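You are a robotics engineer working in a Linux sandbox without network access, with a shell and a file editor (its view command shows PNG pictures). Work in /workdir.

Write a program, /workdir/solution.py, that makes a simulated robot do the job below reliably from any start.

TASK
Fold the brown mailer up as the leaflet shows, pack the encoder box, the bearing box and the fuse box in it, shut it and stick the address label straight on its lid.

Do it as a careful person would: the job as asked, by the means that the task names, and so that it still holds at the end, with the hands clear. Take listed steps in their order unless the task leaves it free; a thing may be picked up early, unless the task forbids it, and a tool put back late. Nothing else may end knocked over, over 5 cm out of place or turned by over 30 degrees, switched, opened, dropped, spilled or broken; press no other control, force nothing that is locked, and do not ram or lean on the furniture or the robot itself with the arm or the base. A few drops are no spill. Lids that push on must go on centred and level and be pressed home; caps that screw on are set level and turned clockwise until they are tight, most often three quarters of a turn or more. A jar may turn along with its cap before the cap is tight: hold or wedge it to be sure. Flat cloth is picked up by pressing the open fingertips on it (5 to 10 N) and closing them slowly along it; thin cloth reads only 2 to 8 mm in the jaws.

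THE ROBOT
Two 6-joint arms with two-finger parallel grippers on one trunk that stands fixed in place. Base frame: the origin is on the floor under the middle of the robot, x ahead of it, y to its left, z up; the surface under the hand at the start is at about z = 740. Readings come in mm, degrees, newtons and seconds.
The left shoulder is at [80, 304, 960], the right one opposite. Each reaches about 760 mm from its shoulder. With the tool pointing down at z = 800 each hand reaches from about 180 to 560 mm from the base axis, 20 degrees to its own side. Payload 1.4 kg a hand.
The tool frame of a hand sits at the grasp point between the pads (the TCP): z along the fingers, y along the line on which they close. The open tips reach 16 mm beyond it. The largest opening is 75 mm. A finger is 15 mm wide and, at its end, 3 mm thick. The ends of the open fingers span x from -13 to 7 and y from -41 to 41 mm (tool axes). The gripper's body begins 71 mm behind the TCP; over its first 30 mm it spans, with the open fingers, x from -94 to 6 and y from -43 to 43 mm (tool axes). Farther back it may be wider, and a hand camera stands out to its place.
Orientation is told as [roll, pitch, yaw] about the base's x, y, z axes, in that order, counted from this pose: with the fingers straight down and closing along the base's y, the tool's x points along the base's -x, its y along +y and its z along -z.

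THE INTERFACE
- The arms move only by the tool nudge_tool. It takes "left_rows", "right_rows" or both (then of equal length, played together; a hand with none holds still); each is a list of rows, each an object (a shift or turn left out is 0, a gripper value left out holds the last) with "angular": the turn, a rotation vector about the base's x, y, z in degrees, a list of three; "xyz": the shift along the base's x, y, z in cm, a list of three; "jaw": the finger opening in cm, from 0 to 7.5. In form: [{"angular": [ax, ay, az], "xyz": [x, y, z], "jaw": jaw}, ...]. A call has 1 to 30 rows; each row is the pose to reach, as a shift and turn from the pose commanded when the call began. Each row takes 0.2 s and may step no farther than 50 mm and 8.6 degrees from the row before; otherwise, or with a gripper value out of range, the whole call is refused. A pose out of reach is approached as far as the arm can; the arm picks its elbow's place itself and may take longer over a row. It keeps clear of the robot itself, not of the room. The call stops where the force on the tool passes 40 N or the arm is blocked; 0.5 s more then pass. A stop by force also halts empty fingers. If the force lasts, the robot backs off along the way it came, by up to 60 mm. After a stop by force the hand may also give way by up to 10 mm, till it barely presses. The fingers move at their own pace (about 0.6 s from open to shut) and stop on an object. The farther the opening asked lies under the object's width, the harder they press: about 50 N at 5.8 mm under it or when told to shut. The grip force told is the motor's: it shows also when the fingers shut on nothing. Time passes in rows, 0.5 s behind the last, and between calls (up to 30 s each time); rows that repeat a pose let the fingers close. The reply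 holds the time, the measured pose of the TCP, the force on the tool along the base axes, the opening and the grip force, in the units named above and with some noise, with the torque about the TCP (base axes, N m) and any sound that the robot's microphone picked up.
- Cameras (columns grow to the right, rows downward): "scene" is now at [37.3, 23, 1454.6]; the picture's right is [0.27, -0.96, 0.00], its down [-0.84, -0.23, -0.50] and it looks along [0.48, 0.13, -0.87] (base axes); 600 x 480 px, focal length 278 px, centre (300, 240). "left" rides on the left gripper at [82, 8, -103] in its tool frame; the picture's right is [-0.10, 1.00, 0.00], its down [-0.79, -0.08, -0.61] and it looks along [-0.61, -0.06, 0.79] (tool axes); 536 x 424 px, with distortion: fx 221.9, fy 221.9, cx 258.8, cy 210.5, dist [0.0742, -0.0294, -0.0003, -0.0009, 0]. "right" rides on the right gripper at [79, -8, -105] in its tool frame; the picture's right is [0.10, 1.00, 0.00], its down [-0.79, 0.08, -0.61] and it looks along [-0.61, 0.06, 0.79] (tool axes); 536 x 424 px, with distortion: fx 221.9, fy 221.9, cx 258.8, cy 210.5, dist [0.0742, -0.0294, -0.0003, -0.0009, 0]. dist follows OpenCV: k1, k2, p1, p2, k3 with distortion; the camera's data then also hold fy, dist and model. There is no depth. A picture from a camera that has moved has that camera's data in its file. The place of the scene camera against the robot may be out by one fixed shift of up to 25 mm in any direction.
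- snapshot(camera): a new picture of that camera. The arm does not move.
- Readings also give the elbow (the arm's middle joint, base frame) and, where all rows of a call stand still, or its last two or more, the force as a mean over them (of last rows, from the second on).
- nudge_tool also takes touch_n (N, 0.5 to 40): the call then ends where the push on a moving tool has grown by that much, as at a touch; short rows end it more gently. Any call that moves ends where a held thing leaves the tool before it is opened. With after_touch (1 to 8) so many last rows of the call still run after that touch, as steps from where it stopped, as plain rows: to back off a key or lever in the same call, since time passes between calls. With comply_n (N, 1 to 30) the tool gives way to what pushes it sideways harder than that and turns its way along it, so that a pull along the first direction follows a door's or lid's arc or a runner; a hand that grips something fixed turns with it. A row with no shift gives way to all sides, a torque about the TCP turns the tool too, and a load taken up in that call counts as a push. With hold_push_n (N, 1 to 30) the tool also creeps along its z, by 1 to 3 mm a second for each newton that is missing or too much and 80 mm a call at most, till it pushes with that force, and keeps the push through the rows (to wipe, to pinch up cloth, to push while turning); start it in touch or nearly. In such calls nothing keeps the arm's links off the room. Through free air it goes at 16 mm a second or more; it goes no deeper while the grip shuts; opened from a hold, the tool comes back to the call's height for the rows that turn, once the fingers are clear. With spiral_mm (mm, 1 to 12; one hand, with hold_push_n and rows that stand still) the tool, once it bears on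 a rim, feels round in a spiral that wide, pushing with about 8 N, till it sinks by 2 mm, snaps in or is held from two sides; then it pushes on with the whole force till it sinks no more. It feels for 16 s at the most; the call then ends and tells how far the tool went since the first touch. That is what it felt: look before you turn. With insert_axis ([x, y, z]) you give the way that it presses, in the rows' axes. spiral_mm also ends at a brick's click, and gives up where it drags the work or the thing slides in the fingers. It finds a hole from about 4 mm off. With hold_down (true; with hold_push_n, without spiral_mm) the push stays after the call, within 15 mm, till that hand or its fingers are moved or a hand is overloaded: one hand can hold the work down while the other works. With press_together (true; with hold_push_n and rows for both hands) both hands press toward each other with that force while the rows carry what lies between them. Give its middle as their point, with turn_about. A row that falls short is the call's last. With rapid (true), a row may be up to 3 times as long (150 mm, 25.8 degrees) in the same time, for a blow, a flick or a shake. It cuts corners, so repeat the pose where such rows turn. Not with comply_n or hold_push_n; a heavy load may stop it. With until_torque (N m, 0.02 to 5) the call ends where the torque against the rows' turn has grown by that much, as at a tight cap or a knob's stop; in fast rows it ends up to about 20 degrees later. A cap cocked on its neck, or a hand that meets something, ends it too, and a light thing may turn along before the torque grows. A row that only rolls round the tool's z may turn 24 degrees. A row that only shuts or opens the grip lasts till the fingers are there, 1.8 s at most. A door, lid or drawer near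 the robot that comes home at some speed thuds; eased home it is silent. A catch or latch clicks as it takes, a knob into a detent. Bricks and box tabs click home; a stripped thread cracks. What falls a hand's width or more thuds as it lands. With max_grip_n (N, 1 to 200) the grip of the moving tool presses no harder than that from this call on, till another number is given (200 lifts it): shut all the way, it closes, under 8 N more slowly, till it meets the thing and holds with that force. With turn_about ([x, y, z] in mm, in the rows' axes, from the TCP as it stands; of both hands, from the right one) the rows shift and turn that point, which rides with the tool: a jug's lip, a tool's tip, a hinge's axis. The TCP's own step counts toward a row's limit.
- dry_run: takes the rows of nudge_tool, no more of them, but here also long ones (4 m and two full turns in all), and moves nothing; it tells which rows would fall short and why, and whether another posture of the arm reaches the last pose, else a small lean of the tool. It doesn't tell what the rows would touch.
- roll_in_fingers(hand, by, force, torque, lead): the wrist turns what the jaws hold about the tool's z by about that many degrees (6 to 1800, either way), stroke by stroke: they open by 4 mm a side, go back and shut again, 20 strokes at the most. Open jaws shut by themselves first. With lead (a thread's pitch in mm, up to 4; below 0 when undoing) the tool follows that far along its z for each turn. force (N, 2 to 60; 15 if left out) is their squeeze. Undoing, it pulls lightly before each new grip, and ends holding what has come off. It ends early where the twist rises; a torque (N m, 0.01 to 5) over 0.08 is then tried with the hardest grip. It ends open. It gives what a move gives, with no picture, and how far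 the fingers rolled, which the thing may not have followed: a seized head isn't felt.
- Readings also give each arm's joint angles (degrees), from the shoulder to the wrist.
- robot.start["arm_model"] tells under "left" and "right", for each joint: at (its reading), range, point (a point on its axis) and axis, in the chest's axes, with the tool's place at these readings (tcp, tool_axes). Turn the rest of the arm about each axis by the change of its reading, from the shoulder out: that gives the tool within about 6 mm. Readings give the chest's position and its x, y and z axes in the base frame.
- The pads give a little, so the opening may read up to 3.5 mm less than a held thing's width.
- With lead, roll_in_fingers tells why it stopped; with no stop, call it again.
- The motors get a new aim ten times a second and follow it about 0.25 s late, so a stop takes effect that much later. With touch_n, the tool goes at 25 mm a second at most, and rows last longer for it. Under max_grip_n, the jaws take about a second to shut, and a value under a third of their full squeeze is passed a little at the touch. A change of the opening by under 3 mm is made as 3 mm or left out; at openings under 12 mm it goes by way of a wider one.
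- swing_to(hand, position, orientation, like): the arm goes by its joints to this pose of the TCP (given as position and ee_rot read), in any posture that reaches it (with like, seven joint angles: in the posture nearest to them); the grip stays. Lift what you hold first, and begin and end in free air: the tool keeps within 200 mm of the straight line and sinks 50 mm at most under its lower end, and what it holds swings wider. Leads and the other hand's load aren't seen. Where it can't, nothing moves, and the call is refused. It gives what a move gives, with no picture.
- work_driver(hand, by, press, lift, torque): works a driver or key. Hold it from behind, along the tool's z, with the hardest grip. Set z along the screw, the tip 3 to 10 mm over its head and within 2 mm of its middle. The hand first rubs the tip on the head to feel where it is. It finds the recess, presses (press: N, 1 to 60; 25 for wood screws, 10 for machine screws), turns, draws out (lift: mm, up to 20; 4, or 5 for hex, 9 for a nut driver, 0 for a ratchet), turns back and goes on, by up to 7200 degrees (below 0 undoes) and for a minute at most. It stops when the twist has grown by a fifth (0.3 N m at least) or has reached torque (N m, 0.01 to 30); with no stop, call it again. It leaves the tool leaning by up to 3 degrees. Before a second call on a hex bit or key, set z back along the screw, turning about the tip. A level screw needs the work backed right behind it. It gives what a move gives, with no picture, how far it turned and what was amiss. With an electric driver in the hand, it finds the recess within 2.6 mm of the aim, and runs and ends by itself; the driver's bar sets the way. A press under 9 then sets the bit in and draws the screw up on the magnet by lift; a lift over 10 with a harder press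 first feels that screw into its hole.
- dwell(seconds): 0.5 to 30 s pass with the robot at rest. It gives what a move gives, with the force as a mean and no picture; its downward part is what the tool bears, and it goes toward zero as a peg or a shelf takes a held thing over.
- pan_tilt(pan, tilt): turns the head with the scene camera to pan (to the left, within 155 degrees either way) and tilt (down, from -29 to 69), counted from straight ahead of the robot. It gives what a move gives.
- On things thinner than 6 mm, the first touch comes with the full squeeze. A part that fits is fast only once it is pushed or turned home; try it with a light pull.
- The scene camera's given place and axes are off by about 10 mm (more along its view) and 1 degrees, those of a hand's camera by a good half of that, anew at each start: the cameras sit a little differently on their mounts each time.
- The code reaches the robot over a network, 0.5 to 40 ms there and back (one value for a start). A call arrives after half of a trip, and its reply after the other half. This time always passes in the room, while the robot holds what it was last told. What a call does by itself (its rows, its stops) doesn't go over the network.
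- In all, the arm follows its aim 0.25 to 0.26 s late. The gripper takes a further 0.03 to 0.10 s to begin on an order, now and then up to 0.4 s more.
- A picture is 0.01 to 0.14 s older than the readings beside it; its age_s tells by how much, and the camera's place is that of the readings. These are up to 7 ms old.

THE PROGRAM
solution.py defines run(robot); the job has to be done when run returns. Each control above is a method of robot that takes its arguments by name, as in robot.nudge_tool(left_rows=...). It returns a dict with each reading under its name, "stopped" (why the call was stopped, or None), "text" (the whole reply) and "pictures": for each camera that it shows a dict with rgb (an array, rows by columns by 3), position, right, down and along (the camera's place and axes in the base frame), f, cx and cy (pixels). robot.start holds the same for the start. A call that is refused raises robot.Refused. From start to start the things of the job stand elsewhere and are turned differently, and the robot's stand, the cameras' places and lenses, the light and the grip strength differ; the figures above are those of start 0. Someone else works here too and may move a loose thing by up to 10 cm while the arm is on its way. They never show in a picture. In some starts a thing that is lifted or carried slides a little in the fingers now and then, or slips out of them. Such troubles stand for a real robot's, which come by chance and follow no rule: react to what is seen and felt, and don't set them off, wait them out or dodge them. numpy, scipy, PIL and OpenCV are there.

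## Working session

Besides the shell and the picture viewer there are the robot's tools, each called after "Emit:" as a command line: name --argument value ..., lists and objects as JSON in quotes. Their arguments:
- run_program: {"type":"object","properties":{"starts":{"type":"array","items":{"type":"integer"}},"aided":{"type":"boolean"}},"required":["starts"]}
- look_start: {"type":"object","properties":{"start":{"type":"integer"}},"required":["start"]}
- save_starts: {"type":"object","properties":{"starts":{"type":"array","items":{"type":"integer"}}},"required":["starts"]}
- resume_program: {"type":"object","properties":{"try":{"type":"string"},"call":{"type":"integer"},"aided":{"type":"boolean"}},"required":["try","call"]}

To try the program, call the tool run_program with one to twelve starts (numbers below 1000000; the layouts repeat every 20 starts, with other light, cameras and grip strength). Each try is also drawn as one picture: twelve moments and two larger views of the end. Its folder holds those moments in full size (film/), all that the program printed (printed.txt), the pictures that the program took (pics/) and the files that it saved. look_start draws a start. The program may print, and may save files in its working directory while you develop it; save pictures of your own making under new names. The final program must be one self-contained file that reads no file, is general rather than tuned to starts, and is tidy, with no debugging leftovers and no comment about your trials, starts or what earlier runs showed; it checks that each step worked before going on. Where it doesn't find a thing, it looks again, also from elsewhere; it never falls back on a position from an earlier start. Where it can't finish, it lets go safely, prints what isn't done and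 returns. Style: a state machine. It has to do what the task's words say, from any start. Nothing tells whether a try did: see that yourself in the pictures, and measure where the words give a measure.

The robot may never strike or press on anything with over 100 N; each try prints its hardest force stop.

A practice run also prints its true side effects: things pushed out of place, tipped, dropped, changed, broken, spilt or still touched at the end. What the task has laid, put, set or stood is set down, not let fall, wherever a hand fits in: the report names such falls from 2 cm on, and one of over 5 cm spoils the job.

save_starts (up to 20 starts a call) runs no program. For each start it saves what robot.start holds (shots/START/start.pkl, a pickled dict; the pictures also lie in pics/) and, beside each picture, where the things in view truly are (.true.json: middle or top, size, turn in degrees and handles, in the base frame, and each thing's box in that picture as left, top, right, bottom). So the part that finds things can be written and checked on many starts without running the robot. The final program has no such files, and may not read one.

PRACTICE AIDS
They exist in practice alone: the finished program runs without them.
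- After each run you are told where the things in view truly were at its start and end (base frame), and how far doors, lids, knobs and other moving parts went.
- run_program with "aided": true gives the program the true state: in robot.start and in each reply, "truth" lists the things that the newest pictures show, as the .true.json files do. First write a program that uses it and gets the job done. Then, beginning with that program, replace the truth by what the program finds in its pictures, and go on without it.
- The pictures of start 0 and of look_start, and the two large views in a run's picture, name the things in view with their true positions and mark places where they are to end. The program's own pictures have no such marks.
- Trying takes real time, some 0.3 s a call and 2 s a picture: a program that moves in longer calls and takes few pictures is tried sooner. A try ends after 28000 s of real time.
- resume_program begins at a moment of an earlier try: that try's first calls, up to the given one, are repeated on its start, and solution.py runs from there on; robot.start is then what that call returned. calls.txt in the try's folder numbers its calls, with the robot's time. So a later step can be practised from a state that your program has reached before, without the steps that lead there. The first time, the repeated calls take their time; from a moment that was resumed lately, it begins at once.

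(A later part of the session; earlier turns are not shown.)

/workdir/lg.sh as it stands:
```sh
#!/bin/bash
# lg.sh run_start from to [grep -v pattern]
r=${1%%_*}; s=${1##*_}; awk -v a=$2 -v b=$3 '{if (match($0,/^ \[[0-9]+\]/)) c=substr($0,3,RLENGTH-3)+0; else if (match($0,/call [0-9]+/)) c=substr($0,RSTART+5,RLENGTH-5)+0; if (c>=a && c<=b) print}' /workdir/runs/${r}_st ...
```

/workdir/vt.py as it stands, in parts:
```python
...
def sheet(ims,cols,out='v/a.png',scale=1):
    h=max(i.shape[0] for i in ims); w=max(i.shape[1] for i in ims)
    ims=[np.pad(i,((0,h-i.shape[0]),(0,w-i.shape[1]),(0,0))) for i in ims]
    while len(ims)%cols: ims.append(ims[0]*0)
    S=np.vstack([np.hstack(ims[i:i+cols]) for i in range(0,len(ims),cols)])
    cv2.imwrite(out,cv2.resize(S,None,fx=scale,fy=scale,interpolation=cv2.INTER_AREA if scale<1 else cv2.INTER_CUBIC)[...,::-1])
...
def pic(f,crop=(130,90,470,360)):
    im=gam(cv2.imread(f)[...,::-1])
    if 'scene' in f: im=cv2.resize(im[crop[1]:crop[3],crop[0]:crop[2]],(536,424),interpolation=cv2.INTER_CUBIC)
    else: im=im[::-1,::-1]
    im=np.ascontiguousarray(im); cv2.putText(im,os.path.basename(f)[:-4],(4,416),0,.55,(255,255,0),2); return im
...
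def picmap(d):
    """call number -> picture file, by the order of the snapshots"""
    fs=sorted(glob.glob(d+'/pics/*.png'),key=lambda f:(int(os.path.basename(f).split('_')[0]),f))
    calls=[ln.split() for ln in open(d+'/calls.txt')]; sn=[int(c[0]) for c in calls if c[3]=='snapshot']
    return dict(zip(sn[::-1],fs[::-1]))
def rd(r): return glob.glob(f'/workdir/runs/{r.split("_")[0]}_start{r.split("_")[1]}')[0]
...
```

```bash
cd /workdir; for s in 0 1 2 3 4 5 6 7; do echo "--- $s"; grep -n '!!\|STOP\|REFUSED\|SHORT' runs/156_start$s/log.txt | cut -c1-150; done; tail -5 runs/156_start6/log.txt | cut -c1-250; cat runs/156_start6/printed.txt | tail -5; tail -3 runs/156_start6/calls.txt | cut -c1-200
```

```text
--- 0
130:   STOP 252 stopped in row 10 (left hand): the held thing left the tool; the commanded pose is now the measured one
188:   STOP 338 stopped in row 8 (left hand): the held thing left the tool; the commanded pose is now the measured one
371:   STOP 611 stopped in row 6 (left hand): the force on the tool passed its limit at 40 N (the readings are from after the stop); the commanded pos
373:!! TROUBLE smooth a move was cut short (stopped in row 6 (left hand): the force on the tool passed its limit at 40 N (the readings are fro
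--- 1
34:   STOP 69 stopped in row 3 (left hand): the held thing left the tool; the commanded pose is now the measured one
36:!! TROUBLE clear the left hand holds 0 mm instead of 36 to 45
51:   STOP 94 stopped in row 2 (left hand): the force on the tool passed its limit at 40 N (the readings are from after the stop); the commanded pose 
53:!! TROUBLE clear a move was cut short (stopped in row 2 (left hand): the force on the tool passed its limit at 40 N (the readings are fro
94:   STOP 186 stopped in row 2 (left hand): the held thing left the tool; the commanded pose is now the measured one
157:   STOP 292 stopped in row 2 (left hand): the held thing left the tool; the commanded pose is now the measured one
165:!! TROUBLE fold4 failed to turn the left ears in
194:   STOP 348 stopped in row 8 (left hand): the held thing left the tool; the commanded pose is now the measured one
196:   STOP 350 stopped in row 2 (left hand): the held thing left the tool; the commanded pose is now the measured one
198:   STOP 351 stopped in row 6 (left hand): the held thing left the tool; the commanded pose is now the measured one
240:!! TROUBLE fold6 failed to turn the right ears in
259:!! TROUBLE fold6 failed to turn the right ears in
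271:!! TROUBLE fold6 failed to turn the right ears in
--- 2
40:   STOP 73 stopped in row 2 (left hand): the force on the tool passed its limit at 40 N (the readings are from after the stop); the commanded pose 
42:!! TROUBLE centre a move was cut short (stopped in row 2 (left hand): the force on the tool passed its limit at 40 N (the readings are fro
73:   STOP 150 stopped in row 2 (left hand): the held thing left the tool; the commanded pose is now the measured one
136:   STOP 256 stopped in row 1 (left hand): the held thing left the tool; the commanded pose is now the measured one
144:!! TROUBLE fold4 failed to turn the left ears in
166:   STOP 303 stopped in row 10 (left hand): the held thing left the tool; the commanded pose is now the measured one
169:   STOP 305 stopped in row 3 (left hand): the held thing left the tool; the commanded pose is now the measured one
199:   STOP 356 stopped in row 5 (left hand): the force on the tool passed its limit at 40 N (the readings are from after the stop); the commanded pos
201:!! TROUBLE fold6 a move was cut short (stopped in row 5 (left hand): the force on the tool passed its limit at 40 N (the readings are fro
221:!! TROUBLE fold6 failed to turn the right ears in
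228:   STOP 402 stopped in row 5 (left hand): the force on the tool passed its limit at 40 N (the readings are from after the stop); the commanded pos
230:!! TROUBLE fold6 a move was cut short (stopped in row 5 (left hand): the force on the tool passed its limit at 40 N (the readings are fro
--- 3
113:   STOP 225 stopped in row 1 (left hand): the held thing left the tool; the commanded pose is now the measured one
121:!! TROUBLE fold4 failed to turn the left ears in
147:   STOP 276 stopped in row 9 (left hand): the held thing left the tool; the commanded pose is now the measured one
191:!! TROUBLE fold6 failed to turn the right ears in
222:   STOP 387 stopped in row 10 (left hand): the held thing left the tool; the commanded pose is now the measured one
413:   STOP 669 stopped in row 6 (left hand): the force on the tool passed its limit at 40 N (the readings are from after the stop); the commanded pos
415:!! TROUBLE smooth a move was cut short (stopped in row 6 (left hand): the force on the tool passed its limit at 40 N (the readings are fro
423:   STOP 688 stopped in row 6 (left hand): the force on the tool passed its limit at 40 N (the readings are from after the stop); the commanded pos
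425:!! TROUBLE smooth a move was cut short (stopped in row 6 (left hand): the force on the tool passed its limit at 40 N (the readings are fro
--- 4
109:   STOP 221 stopped in row 1 (left hand): the held thing left the tool; the commanded pose is now the measured one
116:!! TROUBLE fold4 failed to turn the left ears in
126:!! TROUBLE fold4 failed to turn the left ears in
148:   STOP 288 stopped in row 10 (left hand): the held thing left the tool; the commanded pose is now the measured one
151:   STOP 290 stopped in row 5 (left hand): the held thing left the tool; the commanded pose is now the measured one
208:   STOP 374 stopped in row 9 (left hand): the held thing left the tool; the commanded pose is now the measured one
280:   SHORT 488 left hand out of reach, approached as far as the arm can: row 4 (row 4: the arm would meet the other arm; short by 10.0 mm and 1.0 de
282:!! TROUBLE fold11 a move was cut short (out of reach)
283:   SHORT 489 right hand out of reach, approached as far as the arm can: row 1 (row 1: the arm would meet the other arm; short by 11.0 mm and 2.0 d
339:!! TROUBLE pack1 the bearing box cannot be taken
347:!! TROUBLE pack1 the bearing box cannot be taken
--- 5
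55:   STOP 123 stopped in row 2 (left hand): the held thing left the tool; the commanded pose is now the measured one
136:   STOP 253 stopped in row 6 (left hand): the held thing left the tool; the commanded pose is now the measured one
192:   STOP 337 stopped in row 10 (left hand): the held thing left the tool; the commanded pose is now the measured one
195:   STOP 339 stopped in row 6 (left hand): the held thing left the tool; the commanded pose is now the measured one
387:   STOP 620 stopped in row 6 (left hand): the force on the tool passed its limit at 40 N (the readings are from after the stop); the commanded pos
389:!! TROUBLE smooth a move was cut short (stopped in row 6 (left hand): the force on the tool passed its limit at 40 N (the readings are fro
--- 6
46:   STOP 86 stopped in row 6 (right hand): the force on the tool passed its limit at 40 N (the readings are from after the stop); the commanded pose
48:!! TROUBLE centre a move was cut short (stopped in row 6 (right hand): the force on the tool passed its limit at 40 N (the readings are fr
140:   STOP 265 stopped in row 1 (left hand): the held thing left the tool; the commanded pose is now the measured one
159:   STOP 292 stopped in row 10 (left hand): the held thing left the tool; the commanded pose is now the measured one
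--- 7
52:   STOP 123 stopped in row 2 (left hand): the held thing left the tool; the commanded pose is now the measured one
113:!! TROUBLE fold4 failed to turn the left ears in
142:   STOP 267 stopped in row 8 (left hand): the held thing left the tool; the commanded pose is now the measured one
144:   STOP 269 stopped in row 5 (left hand): the held thing left the tool; the commanded pose is now the measured one
217:   STOP 380 stopped in row 10 (left hand): the held thing left the tool; the commanded pose is now the measured one
336:   STOP 565 stopped in row 10 (left hand): the held thing left the tool; the commanded pose is now the measured one
338:!! TROUBLE pack1 the left hand holds 1 mm instead of 42 to 51
352:!! TROUBLE pack1 the left hand holds 37 mm instead of 42 to 51
365:!! TROUBLE pack1 the left hand holds 36 mm instead of 42 to 51
 [299] let_go<holding_for_side: r[59,-35,30] e[-1,1,-1] w0.0  |r 
   resync right
   resync left
 [308] SEE 3v 805/844 d[-2.7  5.6  0.8] Lt=86/89 Li=94/91
== fold6 turn the right ears in call 308 t=551 real=936 M[407.  45. -94.] F=45 B=44 T=17 Lo=87 Lt=89 Li=91 Lfe=87 Lbe=87
centre: a move was cut short (stopped in row 6 (right hand): the force on the tool passed its limit at 40 N (the readings are from after the stop); the commanded pose is now the measured one)
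306 550.9 s snapshot
307 551.0 s snapshot
308 551.0 s snapshot
```

View /workdir/runs/156_start4/film.png

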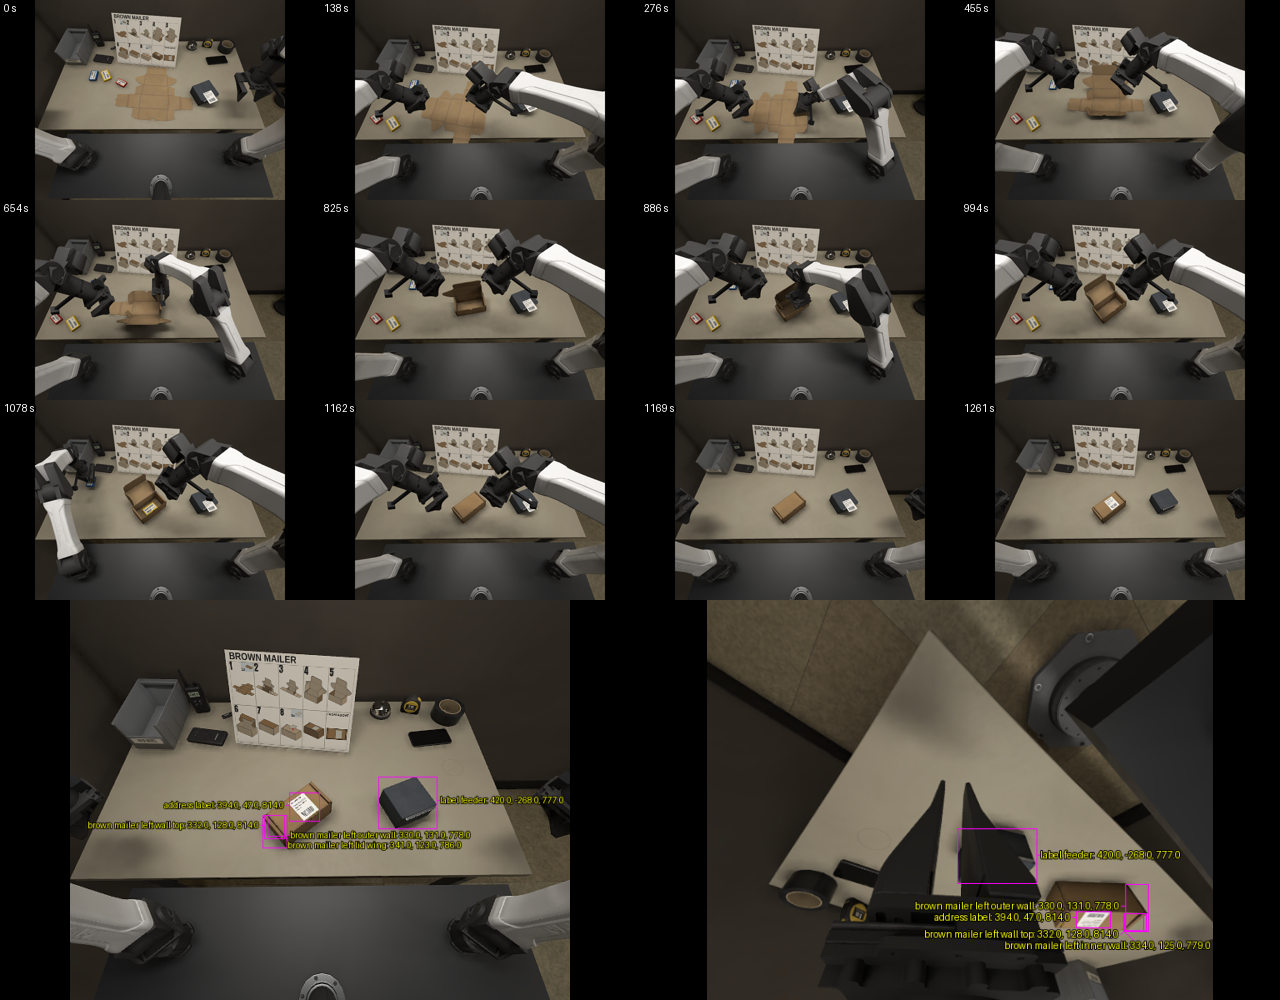

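```bash
cd /workdir && ls -la runs/156_start6 | grep -v 'fit_\|ck_' ; cat runs/156_start6/printed.txt | cut -c1-300; free -m; dmesg 2>/dev/null | tail -3; for s in 0 1 2 3 4 5 6 7; do grep '^==' runs/156_start$s/log.txt | tail -1 | cut -c1-70; stat -c %y runs/156_start$s/log.txt; done; cat /sys/fs/cgroup/memory.max /sys/fs/cgroup/memory.peak /sys/fs/cgroup/memory.events 2>/dev/null; df -h /workdir | tail -1
```

```text
total 4524
drwxr-xr-x   4 agent agent    4096 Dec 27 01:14 .
drwxr-xr-x 198 agent agent    4096 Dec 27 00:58 ..
-rw-r--r--   1 agent agent    6737 Jan  1  1970 calls.txt
-rw-r--r--   1 agent agent     581 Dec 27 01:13 cks.txt
drwxr-xr-x   2 agent agent    4096 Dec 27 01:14 film
-rw-r--r--   1 agent agent 1102929 Jan  1  1970 film.png
-rw-r--r--   1 agent agent   13280 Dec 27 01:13 log.txt
drwxr-xr-x   2 agent agent   12288 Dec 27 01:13 pics
-rw-r--r--   1 agent agent     192 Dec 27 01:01 printed.txt
-rw-r--r--   1 agent agent  134353 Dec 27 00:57 solution.py
centre: a move was cut short (stopped in row 6 (right hand): the force on the tool passed its limit at 40 N (the readings are from after the stop); the commanded pose is now the measured one)
               total        used        free      shared  buff/cache   available
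Mem:            3984         304        3739          13         129        3680
Swap:              0           0           0
== smooth  call 621 t=1078 real=2068 M[385.  50. -49.] F=89 B=91 Lid=9
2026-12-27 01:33:14.574685214 +0000
== fold6 turn the right ears in call 453 t=802 real=1468 M[414.  83.  
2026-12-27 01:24:03.026661950 +0000
== fold6 turn the right ears in call 393 t=689 real=1237 M[441.  26.  
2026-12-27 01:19:58.010651616 +0000
== smooth  call 698 t=1198 real=2284 M[387.  47. -50.] F=89 B=91 Lid=9
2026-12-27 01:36:24.164206412 +0000
== smooth  call 701 t=1222 real=2243 M[387.  63. -49.] F=89 B=91 Lid=9
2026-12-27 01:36:16.190692874 +0000
== smooth  call 630 t=1099 real=2127 M[390.  47. -51.] F=89 B=91 Lid=9
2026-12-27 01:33:42.664063548 +0000
== fold6 turn the right ears in call 308 t=551 real=936 M[407.  45. -9
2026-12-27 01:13:13.438634552 +0000
== pack1  call 594 t=1056 real=2094 M[381.  65. -51.] F=89 B=89 Lid=-5
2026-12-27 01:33:09.234684989 +0000
/dev/vda        252G  3.5G   78G   5% /
```

```bash
cd /workdir && W=200 ./lg.sh 156_1 375 440 'reach\|resync'
```

```text
 [378] SEE 3v 742/783 d[-1.3 -6.4 -0.8] F=45/45 Lt=86/89 Li=94/90
 WAY cost 394 best goal 11@[410 90 90] ('WallGrip', 'left', array([-87.7, -1 , 61 ])) [410 90 -270]
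 [381] take_wall: l[-85,1,46] e[2,1,1] w13.6 |l f-:Lo-0 f-:Lt-0
 [382] take_wall: l[-86,2,45] e[2,2,0] w9.1 M[381 93 121] Lo=89 Li=92 Lfe=88 Lbe=89 |l f-:Lo-1 f-:Lt-1 f+:Lt-0 f+:Li-0
 [383] slide: l[-85,0,45] e[0,1,0] w9.1 M[410 93 91] |l f-:Lo-1 f-:Lt-1 f+:Lt0 f+:Li0
 [384] leave_wall: l[-85,1,93] e[0,-1,2] w33.9 M[411 93 91] Lo=88 Li=91 Lfe=88 Lbe=88
 [389] SEE 3v 793/811 d[-1.2 -5.6 -0.6] F=45/45 Lt=86/89 Li=94/91
 [392] GLANCE True d[-1.7 -5.1 -360.4]
 [394] take_wall: r[-86,3,49] e[-1,2,4] w14.0 M[412 90 91] |r f-:Lo0 f-:Lt0
 [395] take_wall: r[-85,2,48] e[-1,1,3] w9.1 M[412 89 91] Lo=90 Li=92 Lfe=89 Lbe=89 |r f-:Lo-1 f-:Lt-1 f+:Lt-0 f+:Li-0
 [396] take_wall: r[-84,2,49] e[1,0,0] w9.1 |r f-:Lo-1 f-:Lt-1 f+:Lt0 f+:Li0
 [398] fold_ear: l[121,-100,21] e[0,1,1] 
 [399] fold_ear: l[86,-56,46] e[2,-2,1] M[410 89 92] F=48 Rfe=96 |l f-:Rfe-1 f+:Rfe-1
 [400] fold_ear: l[166,-68,65] e[2,-4,3] M[410 89 92] Rfe=47
 [402] fold_ear: l[122,102,23] e[0,4,1] 
 [403] fold_ear: l[81,60,45] e[-3,8,-1] M[413 89 90] Rbe=19 |l f-:Rbe2 f+:Rbe-4
 [404] fold_ear: l[167,57,63] e[3,-5,1] 
 [406] enter: l[213,-16,16] e[-2,2,2] w74.5 
 [407] crack: l[201,-17,1] e[-1,2,0] w74.5 |l f+:Ri-3
 [408] crack: l[200,-17,-2] e[-1,1,0] w74.2 |l f-:Ro-0 f-:Rt-0 f+:Ri-3
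 [409] crack: l[201,-18,-1] e[2,1,-1] w72.4 F[-3,4,18] |l f-:Ro0 f-:Rt0 f-:Ri1 f+:Ri-3
 [410] crack: l[200,-18,16] e[3,1,0] w67.5 F[-4,6,22] M[413 89 90] Ri=28 |l f-:Rt0 f-:Ri1 f-:Rfe-0 f+:Ri-2
 [411] crack: l[200,-18,17] e[5,1,1] w66.1 M[413 89 90] Rt=4 Ri=26 |l f-:Rt0 f-:Ri-0 f-:Rfe-0 f+:Ri-3
 [412] crack: l[213,-19,57] e[4,-1,3] w70.7 M[413 88 90] F=44 Rt=-0 Ri=8
 [413] leave_wall: r[-84,1,95] e[0,-2,1] w33.9 M[413 89 91] Lo=88 Li=90 Lfe=88 Lbe=88
 [418] SEE 3v 777/793 d[-1.5 -5.1 -1.3] Lt=86/89 Li=94/90 Ri=7/8 Rfe=46/47 Rbe=15/19
!! TROUBLE fold6 failed to turn the right ears in
 [423] SEE 3v 776/788 d[-1.9 -5.4 -1.1] Lt=86/89 Li=94/90 Rbe=15/19
== fold6 turn the right ears in call 423 t=752 real=1348 M[413 89 91] F=44 B=48 T=15 Lo=88 Lt=89 Li=90 Lfe=88 Lbe=88 Ri=8 Rfe=47 Rbe=19
 [426] GLANCE True d[-1.7 -5.3 -361.1]
 [428] take_wall: r[-86,-1,48] e[-2,0,3] w14.3 M[414 86 90] |r f-:Lo0 f-:Lt0
 [429] take_wall: r[-84,1,48] e[-1,0,3] w9.1 M[414 85 91] Lo=90 Li=92 Lfe=89 Lbe=89 |r f-:Lo-1 f-:Lt-1 f+:Lt0 f+:Li0
 [430] take_wall: r[-85,0,48] e[-1,-1,0] w9.1 |r f-:Lo-1 f-:Lt-1 f+:Lt-0 f+:Li-0
 [432] fold_ear: l[121,106,23] e[0,4,1] 
 [433] fold_ear: l[83,56,46] e[-2,7,0] |l f+:Rbe-0
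 [434] fold_ear: l[168,50,63] e[3,-8,1] 
 [436] enter: l[214,-21,15] e[-1,2,1] w73.8 
 [437] crack: l[200,-24,2] e[-3,-1,1] w74.2 |l f+:Ri-2
 [438] crack: l[200,-25,-1] e[1,-2,0] w73.8 |l f-:Ro0 f-:Rt0 f+:Ri-3
 [439] crack: l[201,-25,-1] e[2,-2,-1] w72.4 F[-2,4,19] |l f-:Ro0 f-:Rt0 f+:Ri-3
 [440] crack: l[199,-25,16] e[3,-3,0] w67.2 F[-3,6,22] M[414 85 91] Ri=34 Rfe=46 |l f-:Rt1 f-:Ri1 f-:Rfe-0 f+:Ri-3
```

```bash
cd /workdir && for s in 0 1 2 3 4 5 6 7; do echo "--- $s"; W=150 ./lg.sh 156_$s 0 999 | grep 'fold_ear\|== fold[46]\|GLANCE' | awk '/== fold/{print; on=1; next} /GLANCE/{g=$0; next} /fold_ear/{if(g){print g; g=""}; print}' | sed 's/fold_ear: //; s/turn the [a-z]* ears in//; s/real=[0-9]*//; s/t=[0-9]* //; s/Lo=.*Lbe=[0-9]*//' | cut -c1-120 | grep -v '^ \[[0-9]*\] l\[-\?1[5-9][0-9],' ; done
```

```text
--- 0
== fold4  call 196  M[347 63 -7] F=55 B=62 Lid=1 T=7
 [212] GLANCE True d[3.1 2.6 0.6]
 [216] l[-114,-103,26] e[2,-5,0] 
 [217] l[-80,-49,42] e[0,-5,-4] M[402 89 -91] F=47 Lfe=108 |l f-:Lfe-0 f+:Lfe-0
 [220] l[-116,98,30] e[0,1,4] 
 [221] l[-80,43,42] e[0,1,-4] M[401 89 -91] B=52 Lbe=107 |l f-:Lbe-1 f+:Lbe-1
== fold6  call 268  M[403 89 -91] F=45 B=48 T=7 
 [294] GLANCE True d[2.1 1.7 -360.1]
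 [300] l[118,-100,21] e[-1,2,0] 
 [301] l[84,-54,45] e[1,0,0] M[403 83 92] F=50 Rfe=106 |l f-:Rfe1 f+:Rfe1
 [304] l[121,101,23] e[-1,3,1] 
 [305] l[86,51,43] e[2,3,-3] M[405 82 91] B=58 Rbe=102 |l f-:Rbe0 f+:Rbe0
--- 1
== fold4  call 246  M[348 27 5] F=54 B=61 Lid=1 T=14
 [275] GLANCE True d[-0.5 -6.7 -0.7]
 [279] l[-117,-101,25] e[0,-2,-1] 
 [280] l[-82,-49,39] e[-1,-4,-6] M[415 93 -90] F=48 Lfe=106 |l f-:Lfe0 f+:Lfe-0
 [283] l[-118,99,28] e[-1,1,3] 
 [284] l[-93,57,42] e[-11,13,-4] M[415 93 -90] B=77 Lbe=34 |l f-:B2 f-:Lbe-0 f-:Lw-0 f+:B2 f+:Lbe-3 body:Lw-1
== fold4  call 309  M[415 92 -90] F=48 B=56 Lid=-1 T=15 Lt=-2 Li=7 Lfe=53 Lbe=29
 [312] GLANCE True d[-2.7 -5.8 -0.9]
 [316] l[-115,93,24] e[2,-4,-3] 
 [317] l[-82,43,45] e[0,2,-1] M[415 92 -90] B=52 Lbe=105 |l f-:Lbe-0 f+:Lbe0
== fold6  call 366  M[418 90 -91] F=45 B=47 T=15 
 [392] GLANCE True d[-1.7 -5.1 -360.4]
 [398] l[121,-100,21] e[0,1,1] 
 [399] l[86,-56,46] e[2,-2,1] M[410 89 92] F=48 Rfe=96 |l f-:Rfe-1 f+:Rfe-1
 [402] l[122,102,23] e[0,4,1] 
 [403] l[81,60,45] e[-3,8,-1] M[413 89 90] Rbe=19 |l f-:Rbe2 f+:Rbe-4
== fold6  call 423  M[413 89 91] F=44 B=48 T=15  Ri=8 Rfe=47 Rbe=19
 [426] GLANCE True d[-1.7 -5.3 -361.1]
 [432] l[121,106,23] e[0,4,1] 
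 [433] l[83,56,46] e[-2,7,0] |l f+:Rbe-0
== fold6  call 453  M[414 83 91] F=42 B=48 T=15  Ri=12 Rfe=45 Rbe=19
 [456] GLANCE True d[-2.2 -5.9 -360.9]
 [462] l[121,108,22] e[1,3,0] 
 [463] l[82,59,45] e[-1,7,-1] M[418 80 91] |l f+:Rbe-3
--- 2
== fold4  call 210  M[397 48 -2] F=55 B=60 Lid=1 T=18
 [239] GLANCE True d[-2.5 -2.4 -0.7]
 [243] l[-116,-99,26] e[1,-1,0] 
 [244] l[-81,-45,43] e[0,-2,-3] M[413 78 -90] F=48 Lfe=106 |l f-:Lfe0 f+:Lfe-1
 [247] l[-116,99,25] e[1,0,0] 
 [248] l[-93,56,45] e[-12,11,-1] M[413 78 -90] B=74 Lbe=69 Lw=-2 |l f-:B2 f-:Lbe1 f-:Lw-1 f+:Lbe-1 body:Lw-3
== fold4  call 272  M[413 78 -90] F=49 B=54 Lid=-1 T=17 Li=8 Lfe=53 Lbe=35 Lw=-1
 [275] GLANCE True d[-2.3 -2.7 -0.9]
 [279] l[-114,98,25] e[3,-1,-1] 
 [280] l[-81,44,43] e[0,0,-2] M[413 78 -90] B=51 Lbe=107 |l f-:Lbe0 f+:Lbe1
== fold6  call 320  M[415 77 -91] F=45 B=47 Lid=-1 T=17  Lw=-1
 [346] GLANCE True d[-3.2 -3.2 -360.7]
 [352] l[118,-101,20] e[-1,2,0] 
 [353] l[82,-55,51] e[0,-1,5] M[440 28 93] F=49 Rfe=107 |l f-:Rfe0 f+:Rfe0
 [356] l[130,113,7] e[0,0,0] 
== fold6  call 367  M[440 29 93] F=49 B=47 Lid=-1 T=17  Lw=-1 Rfe=53
== fold6  call 393  M[441 26 93] F=49 B=47 Lid=-1 T=17  Lw=-1 Ri=8 Rfe=53
 [396] GLANCE True d[-2.8 -3.2 -360.7]
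 [402] l[131,120,8] e[0,0,0] 
--- 3
== fold4  call 192  M[376 36 -6] F=54 B=61 Lid=1 T=14
 [208] GLANCE True d[1.6 1.6 -0.3]
 [212] l[-115,-104,25] e[1,-4,0] 
 [213] l[-79,-46,44] e[1,-2,-2] M[399 69 -91] F=47 Lfe=109 |l f-:Lfe0 f+:Lfe-1
 [216] l[-116,97,24] e[0,0,-1] 
 [217] l[-92,48,39] e[-12,5,-6] M[399 69 -91] B=74 Lbe=81 |l f-:Lbe-0 f+:Lbe0 body:Lw-1
== fold4  call 241  M[399 68 -91] F=47 B=54 Lid=-1 T=14 Lt=-1 Li=7 Lfe=54 Lbe=40
== fold6  call 292  M[403 65 -91] F=45 B=43 Lid=-1 T=14 
 [317] GLANCE True d[1.3 1.4 0.3]
 [323] l[120,-100,21] e[-1,0,0] 
 [324] l[85,-58,48] e[2,-3,2] M[390 69 91] F=49 Rfe=100 |l f-:Rfe-1 f+:Rfe-1
 [327] l[124,103,21] e[0,2,2] 
 [328] l[87,55,44] e[1,1,-2] M[393 69 89] B=49 Rbe=101 |l f-:Rbe1 f+:Rbe0
== fold6  call 348  M[393 70 89] F=46 B=49 T=14  Rt=-1 Ri=7 Rfe=49 Rbe=50
--- 4
== fold4  call 188  M[370 70 -3] F=53 B=62 Lid=1 T=16
 [204] GLANCE True d[-4.1 0.1 -0.2]
 [208] l[-117,-100,24] e[0,-1,-1] 
 [209] l[-83,-47,41] e[-2,-3,-5] M[420 88 -91] F=47 Lfe=106 |l f-:Lfe1 f+:Lfe1
 [212] l[-115,99,27] e[2,1,1] 
 [213] l[-95,56,41] e[-14,12,-5] M[420 88 -91] B=77 Lbe=42 |l f-:Lw2 f+:Lbe-0 body:Lw1
== fold4  call 237  M[420 88 -91] F=47 B=55 Lid=-1 T=16 Li=8 Lfe=53 Lbe=27
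 [240] GLANCE True d[-4.4 -0.3 -0.3]
 [244] l[-116,95,21] e[1,-2,-5] 
 [245] l[-95,54,42] e[-14,10,-4] M[420 88 -91] B=76 Lbe=63 Lw=-2 |l f-:Lbe1 f-:Lw1 f+:Lbe1 body:Lw-0
== fold4  call 257  M[420 88 -91] F=47 B=62 Lid=-1 T=16 Li=8 Lfe=53 Lbe=32 Lw=-1
 [260] GLANCE True d[-3.9 -0.1 -0.4]
 [264] l[-116,93,26] e[1,0,-3] 
 [265] l[-82,38,42] e[0,2,-3] M[421 88 -91] B=54 Lbe=106 |l f-:Lbe0 f+:Lbe2
== fold6  call 305  M[423 86 -92] F=44 B=48 Lid=-1 T=16  Lw=-1
 [330] GLANCE True d[-5.3 -1 -0.1]
 [336] l[120,-99,16] e[-1,4,-4] 
 [337] l[87,-59,44] e[3,-3,-2] M[395 83 91] F=50 LRfe=104 |l f-:Rfe1 f+:Rfe1
 [340] l[123,98,21] e[0,2,-1] 
 [341] l[88,50,41] e[2,1,-5] M[398 83 90] B=53 Rbe=100 |l f-:Rbe2 f+:Rbe2
--- 5
== fold4  call 183  M[376 36 -4] F=54 B=62 Lid=1 T=19
 [212] GLANCE True d[1.5 1 0.4]
 [216] l[-118,-100,24] e[-1,-2,-2] 
 [217] l[-83,-45,41] e[-2,-2,-4] M[413 73 -91] F=48 Lfe=105 |l f-:Lfe1 f+:Lfe1
 [220] l[-119,96,22] e[-1,-2,-4] 
 [221] l[-83,45,42] e[-2,2,-4] M[413 73 -91] B=53 Lbe=104 |l f-:Lbe-1 f+:Lbe0
== fold6  call 268  M[415 73 -91] F=45 B=48 Lid=-1 T=18 
 [293] GLANCE True d[1.3 0.1 0.5]
 [299] l[123,-100,18] e[1,2,-3] 
 [300] l[89,-55,47] e[3,-1,1] M[407 70 90] F=48 Rfe=94 |l f-:Rfe0 f+:Rfe1
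 [303] l[126,104,21] e[1,5,-1] 
 [304] l[90,57,42] e[6,4,-3] M[410 71 88] B=49 Rbe=92 |l f-:Rbe1 f+:Rbe-0
--- 6
== fold4  call 219  M[391 39 5] F=54 B=60 Lid=1 T=17
 [248] GLANCE True d[-3.4 5.1 0.7]
 [252] l[-115,-102,26] e[1,-3,1] 
 [253] l[-79,-45,43] e[1,-2,-3] M[403 53 -93] F=46 Lfe=111 |l f-:Lfe0 f+:Lfe0
 [256] l[-116,98,24] e[1,0,-1] 
 [257] l[-92,52,47] e[-12,10,1] M[404 53 -93] B=71 Lbe=83 |l f-:Lbe1 f+:Lbe-0 body:Lw-4
== fold6  call 308  M[407 45 -94] F=45 B=44 T=17 
--- 7
== fold4  call 183  M[377 60 -7] F=56 B=61 Lid=1 T=16
 [199] GLANCE True d[0.8 -1.9 -0.4]
 [203] l[-116,-100,27] e[1,-3,1] 
 [204] l[-83,-45,43] e[-2,-2,-3] M[393 93 -90] F=49 Lfe=104 |l f-:Lfe0 f+:Lfe0
 [207] l[-116,97,24] e[1,-1,-2] 
 [208] l[-95,54,43] e[-13,11,-3] M[393 93 -90] B=76 Lbe=64 Lw=-1 |l f-:Lbe1 f-:Lw-0 f+:Lbe0 body:Lw-1
== fold4  call 228  M[394 93 -90] F=49 B=55 Lid=-1 T=16 Lt=-2 Li=7 Lfe=52 Lbe=30 Lw=-1
 [231] GLANCE True d[-1 -1.1 -0.4]
 [235] l[-117,98,26] e[0,0,0] 
 [236] l[-83,45,43] e[-2,2,-3] M[394 93 -90] B=53 Lbe=103 |l f-:Lbe-1 f+:Lbe0
== fold6  call 288  M[395 87 -91] F=46 B=46 T=16  Lw=-1
 [314] GLANCE True d[1.4 -1.2 -359.9]
 [320] l[119,-100,19] e[0,2,-2] 
 [321] l[83,-55,42] e[1,0,-3] M[392 83 93] F=50 Rfe=107 |l f-:Rfe-0 f+:Rfe1
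 [324] l[121,102,20] e[-1,4,0] 
 [325] l[86,53,41] e[2,2,-4] M[395 83 91] B=51 Rbe=103 |l f-:Rbe1 f+:Rbe0
```

```bash
cd /workdir && sed -n 1,110p src/d_mailer.py; grep -n "def hand_parts" -A22 src/a_geom.py; grep -n "def tool_axes" -A8 src/a_geom.py
```

```text
# ---------------------------------------------------------------- the mailer
# Its frame lies in the middle of its floor's upper face: x along its length, y toward the lid.
# Panels are drawn where they lie in the flat blank; -1 names its left side and +1 its right.

TABLE, CARD = 740.0, 3.0
HALF_DEPTH, HALF_LENGTH, WALL = 46.5, 88.2, 73.0
EAR_HINGE, WING_HINGE, INNER_HINGE, INNER_END = 85.0, 77.0, 168.1, 239.5
LID_HINGE, TUCK_HINGE = 119.4, 209.1
EAR = [(85, 49.7), (123, 49.7), (126.7, 53.5), (126.7, 102), (101.5, 116.5), (85, 117.7)]
WING = [(77, 122), (90, 124), (105, 130), (120, 140), (133, 153), (140.7, 161), (140.7, 180.5), (77, 202.5)]


class Panel:
    def __init__(self, name, parent, hinge, out, outline):
        self.name, self.parent = name, parent
        self.hinge = np.array([*hinge, -CARD / 2])
        self.out = np.array(out, float)
        self.outline = np.array(outline, float)
        if cv2.contourArea(self.outline.astype(np.float32), True) < 0:
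            self.outline = self.outline[::-1]


def across(half):
    """An outline that is the same left and right."""
    return half + [(-x, y) for x, y in half[::-1]]


def side_panels(s):
    strip = lambda half: [(s * x, y) for x, y in half] + [(s * x, -y) for x, y in half[::-1]]
    return [
        Panel(("outer", s), "floor", (s * HALF_LENGTH, 0), s * X, strip([(88.2, 48), (161.5, 48)])),
        Panel(("top", s), ("outer", s), (s * 161.2, 0), s * X, strip([(161.2, 44), (168.1, 43.7)])),
        Panel(("inner", s), ("top", s), (s * INNER_HINGE, 0), s * X,
              strip([(168.1, 43.6), (239.4, 41.1), (239.4, 9), (243, 7)])),
        Panel(("ear", s, -1), ("wall", -1), (s * EAR_HINGE, 0), s * X, [(s * x, -y) for x, y in EAR]),
        Panel(("ear", s, 1), ("wall", 1), (s * EAR_HINGE, 0), s * X, [(s * x, y) for x, y in EAR]),
        Panel(("wing", s), "lid", (s * WING_HINGE, 0), s * X, [(s * x, y) for x, y in WING])]


PANELS = [
    Panel("floor", None, (0, 0), X, across([(88.2, -46.5), (88.2, 46.5)])),
    Panel(("wall", -1), "floor", (0, -HALF_DEPTH), -Y, across([(85, -46.5), (85, -119), (11, -119), (8, -111), (1, -108)])),
    Panel(("wall", 1), "floor", (0, HALF_DEPTH), Y, across([(85, 46.5), (85, 119.4)])),
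    Panel("lid", ("wall", 1), (0, LID_HINGE), Y, across([(77.4, 119.4), (77.4, 209.6)])),
    Panel("tuck", "lid", (0, TUCK_HINGE), Y, across([(72, 209.1), (71, 257), (69, 264), (64, 271), (57, 275)])),
] + side_panels(-1) + side_panels(1)
FRONT, BACK = ("wall", -1), ("wall", 1)
INDEX = {panel.name: i for i, panel in enumerate(PANELS)}


def rim_samples(spacing=4.0, phase=0.5):
    """Points on the panels' borders, the outward direction at each and the panel it belongs to."""
    points, outward, owner = [], [], []
    for i, panel in enumerate(PANELS):
        for a, b in zip(panel.outline, np.roll(panel.outline, -1, 0)):
            n = int(np.linalg.norm(b - a) / spacing) + (phase == 0)
            for k in range(n):
                points.append([*(a + (b - a) * (k + phase) / n), -CARD / 2])
                outward.append(unit([b[1] - a[1], a[0] - b[0], 0]))
                owner.append(i)
    return np.array(points), np.array(outward), np.array(owner)


def panel_map():
    """For each half millimetre of the flat blank, the panel there, or -1."""
    chart = np.full((1200, 1200), -1, np.int16)
    for i, panel in enumerate(PANELS):
        cv2.fillPoly(chart, [np.round((panel.outline + 300) * 32).astype(np.int32)], i, shift=4)
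    return chart


RIM, RIM_OUT, RIM_PANEL = rim_samples()
CORNERS, _, CORNER_PANEL = rim_samples(45.0, 0.0)
PANEL_MAP = panel_map()
GRID = np.argwhere(PANEL_MAP[::36, ::36] >= 0) * 36
SKIN = np.vstack([RIM[::3], np.c_[GRID[:, ::-1] / 2 - 300, np.full(len(GRID), -CARD / 2)]])
SKIN_PANEL = np.r_[RIM_PANEL[::3], PANEL_MAP[tuple(GRID.T)]]


class Mailer:
    """Where the mailer lies and how far each of its creases is bent."""

    def __init__(self, place, angles=None):
        self.place = np.array(place, float)
        self.angles = np.zeros(len(PANELS)) if angles is None else np.array(angles, float)
        self.pose = flat_pose(place[0], place[1], TABLE + CARD, place[2])
        self.frames = [self.pose]
        for panel, angle in zip(PANELS[1:], self.angles[1:]):
            R = turn(np.array([panel.out[1], -panel.out[0], 0]) * angle)
            self.frames.append(self.frames[INDEX[panel.parent]] * Pose(panel.hinge - R @ panel.hinge, R))
        self.origins = np.array([frame.p for frame in self.frames])
        self.axes = np.array([frame.R for frame in self.frames])

    def __getitem__(self, name):
        return self.angles[INDEX[name]]

    def locked(self, s):
        return self["outer", s] > 80 and self["inner", s] > 80 and self["top", s] < 110

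    def frame(self, name):
        return self.frames[INDEX[name]]

    def bent(self, changes):
        angles = self.angles.copy()
        for name, angle in changes.items():
            angles[INDEX[name]] = angle
        return Mailer(self.place, angles)

174:def hand_parts(width):
175-    """The hand as convex clouds of points in its tool's axes: two fingers, body, wrist and camera."""
176-    block = lambda xs, ys, zs: np.array([(x, y, z) for x in xs for y in ys for z in zs], float)
177-    finger = np.vstack([block((-9, 7), (0, 3), (16,)), block((-32, 7), (0, 6), (-14,)), block((-75, 7), (0, 25), (-53, -70))])
178-    return [(finger + Y * width / 2) * [1, s, 1] for s in (-1, 1)] + [
179-        block((-94, -44, 8), (-44, 0, 44), (-60, -101)), block((-80, -8), (-36, 36), (-101, -200)),
180-        block((60, 110), (-30, 30), (-90, -135))]
181-
182-
183-@functools.cache
184-def hand_faces(width):
185-    """The planes that bound each of the hand's parts."""
186-    return [np.unique(ConvexHull(part).equations.round(3), axis=0) for part in hand_parts(width)]
187-
188-
189-def hand_gap(pose, width, points):
190-    """How far each point lies from the hand, at the least."""
191-    local = (points - pose.p) @ pose.R
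192-    return np.min([(local @ faces[:, :3].T + faces[:, 3]).max(1) for faces in hand_faces(round(width))], 0)
193-
194-
195-def segment_gap(a, b, points):
196-    along = np.clip((points - a) @ (b - a) / ((b - a) @ (b - a)), 0, 1)
91:def tool_axes(along, camera_side):
92-    """Tool axes with the fingers along one direction and the camera toward another."""
93-    z = unit(along)
94-    y = unit(np.cross(z, camera_side))
95-    return np.column_stack([np.cross(y, z), y, z])
96-
97-
98-def facing(heading, tilt):
99-    """Tool axes with which a hand's camera looks out along a heading, the fingers tilted that way."""
```

```bash
cd /workdir && cat vt.py | head -60; ls runs/156_start1/pics | awk -F_ '{print}' | tail -22 | tr '\n' ' '; sed -n 398,404p runs/156_start1/calls.txt; ls runs/156_start1/film; W=200 ./lg.sh 156_2 346 360
```

```text
from solution import *
import json,time,sys
def lv(f):
    f=f.replace('.png','').replace('.json',''); d=json.load(open(f+'.json')); d['rgb']=cv2.imread(f+'.png')[...,::-1].copy(); return View(d)
def last(k=-1): return sorted(glob.glob('/workdir/runs/*'))[k]
def sheet(ims,cols,out='v/a.png',scale=1):
    h=max(i.shape[0] for i in ims); w=max(i.shape[1] for i in ims)
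    ims=[np.pad(i,((0,h-i.shape[0]),(0,w-i.shape[1]),(0,0))) for i in ims]
    while len(ims)%cols: ims.append(ims[0]*0)
    S=np.vstack([np.hstack(ims[i:i+cols]) for i in range(0,len(ims),cols)])
    cv2.imwrite(out,cv2.resize(S,None,fx=scale,fy=scale,interpolation=cv2.INTER_AREA if scale<1 else cv2.INTER_CUBIC)[...,::-1])
def gam(i,g=.7): return (255*(i/255.)**g).astype('u1')
def pic(f,crop=(130,90,470,360)):
    im=gam(cv2.imread(f)[...,::-1])
    if 'scene' in f: im=cv2.resize(im[crop[1]:crop[3],crop[0]:crop[2]],(536,424),interpolation=cv2.INTER_CUBIC)
    else: im=im[::-1,::-1]
    im=np.ascontiguousarray(im); cv2.putText(im,os.path.basename(f)[:-4],(4,416),0,.55,(255,255,0),2); return im
if __name__=='__main__':
    # vt.py run from to [cols] [scale]
    a=sys.argv; d=last() if a[1]=='.' else glob.glob(f'/workdir/runs/{a[1]}*')[0]
    fs=[f for f in sorted(glob.glob(d+'/pics/*.png'),key=lambda f:int(os.path.basename(f).split('_')[0])) if int(a[2])<=int(os.path.basename(f).split('_')[0])<=int(a[3])]
    print(len(fs)); sheet([pic(f) for f in fs],int(a[4]) if len(a)>4 else 3,scale=float(a[5]) if len(a)>5 else .8)
def tru(s):
    o={}
    for c in('left','right','scene'):
        d=json.load(open(f'/workdir/shots/{s}/pics/000_{c}.true.json')); o.update({t['name']:t for t in d['things']})
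    return o
def picmap(d):
    """call number -> picture file, by the order of the snapshots"""
    fs=sorted(glob.glob(d+'/pics/*.png'),key=lambda f:(int(os.path.basename(f).split('_')[0]),f))
    calls=[ln.split() for ln in open(d+'/calls.txt')]; sn=[int(c[0]) for c in calls if c[3]=='snapshot']
    return dict(zip(sn[::-1],fs[::-1]))
def rd(r): return glob.glob(f'/workdir/runs/{r.split("_")[0]}_start{r.split("_")[1]}')[0]
def job_at(d,c):
    fs=[(int(os.path.basename(f).split('_')[1]),f) for f in glob.glob(d+'/ck_*.pkl')]; return undump(max(x for x in fs if x[0]<=c)[1])
def hand_view(d,c,job):
    f=picmap(d)[c]; v=lv(f); side='left' if 'left' in f else 'right'; arm=job.rig.arms[side]; v.balance(arm.white)
    arm.q=arm.link.inverse(v.pose*arm.mount.inv()); arm.command=arm.link.forward(arm.q); v.pose=arm.camera(arm.joints,arm.errors); return v,arm
493_scene.json 493_scene.png 494_left.json 494_left.png 495_right.json 495_right.png 497_right.json 497_right.png 498_scene.json 498_scene.png 510_scene.json 510_scene.png 511_left.json 511_left.png 512_right.json 512_right.png 515_scene.json 515_scene.png 516_left.json 516_left.png 517_right.json 517_right.png 398 707.7 s nudge_tool
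399 712.6 s nudge_tool
400 714.4 s nudge_tool
401 716.2 s nudge_tool
402 717.7 s nudge_tool
403 722.9 s nudge_tool
404 724.6 s nudge_tool
00_0s.png
01_60s.png
02_153s.png
03_252s.png
04_366s.png
05_452s.png
06_538s.png
07_670s.png
08_734s.png
09_756s.png
10_806s.png
11_840s.png
 [346] GLANCE True d[-3.2 -3.2 -360.7]
 [348] take_wall: r[-86,1,50] e[1,1,5] w14.0 M[442 30 92] |r f-:Lo-0 f-:Lt0
 [349] take_wall: r[-84,1,50] e[1,1,5] w9.2 M[442 29 92] Lo=89 Li=94 Lfe=89 Lbe=89 |r f-:Lo-2 f-:Lt-2 f+:Lt1 f+:Li1
 [350] take_wall: r[-84,1,50] e[0,0,0] w9.2 |r f-:Lo-2 f-:Lt-2 f+:Lt1 f+:Li1
 [352] fold_ear: l[118,-101,20] e[-1,2,0] 
 [353] fold_ear: l[82,-55,51] e[0,-1,5] M[440 28 93] F=49 Rfe=107 |l f-:Rfe0 f+:Rfe0
 [354] fold_ear: l[166,-64,62] e[3,0,0] M[440 28 93] Rfe=53
 STOP 356 stopped in row 5 (left hand): the force on the tool passed its limit at 40 N (the readings are from after the stop); the commanded pose is now the measured one
 [356] fold_ear: l[130,113,7] e[0,0,0] 
!! TROUBLE fold6 a move was cut short (stopped in row 5 (left hand): the force on the tool passed its limit at 40 N (the readings are fro
 [357] free_hands: l[145,109,72] e[0,-2,1] M[440 29 93] 
 [358] free_hands: r[-82,-3,118] e[2,-4,-1] w29.2 M[440 29 93] Lo=88 Li=93 Lfe=88 Lbe=88
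 resync left
 resync right
```

```bash
cd /workdir && python3 - <<'E'
from vt import *
d=rd('156_1'); pm=picmap(d)
ims=[pic(pm[c]) for c in (416,417,418)]
ims+=[pic(d+'/film/09_756s.png')[::-1,::-1].copy()]
print([pm[c] for c in (416,417,418)])
sheet(ims,2)
E
```

```text
['/workdir/runs/156_start1/pics/457_scene.png', '/workdir/runs/156_start1/pics/458_left.png', '/workdir/runs/156_start1/pics/459_right.png']
```

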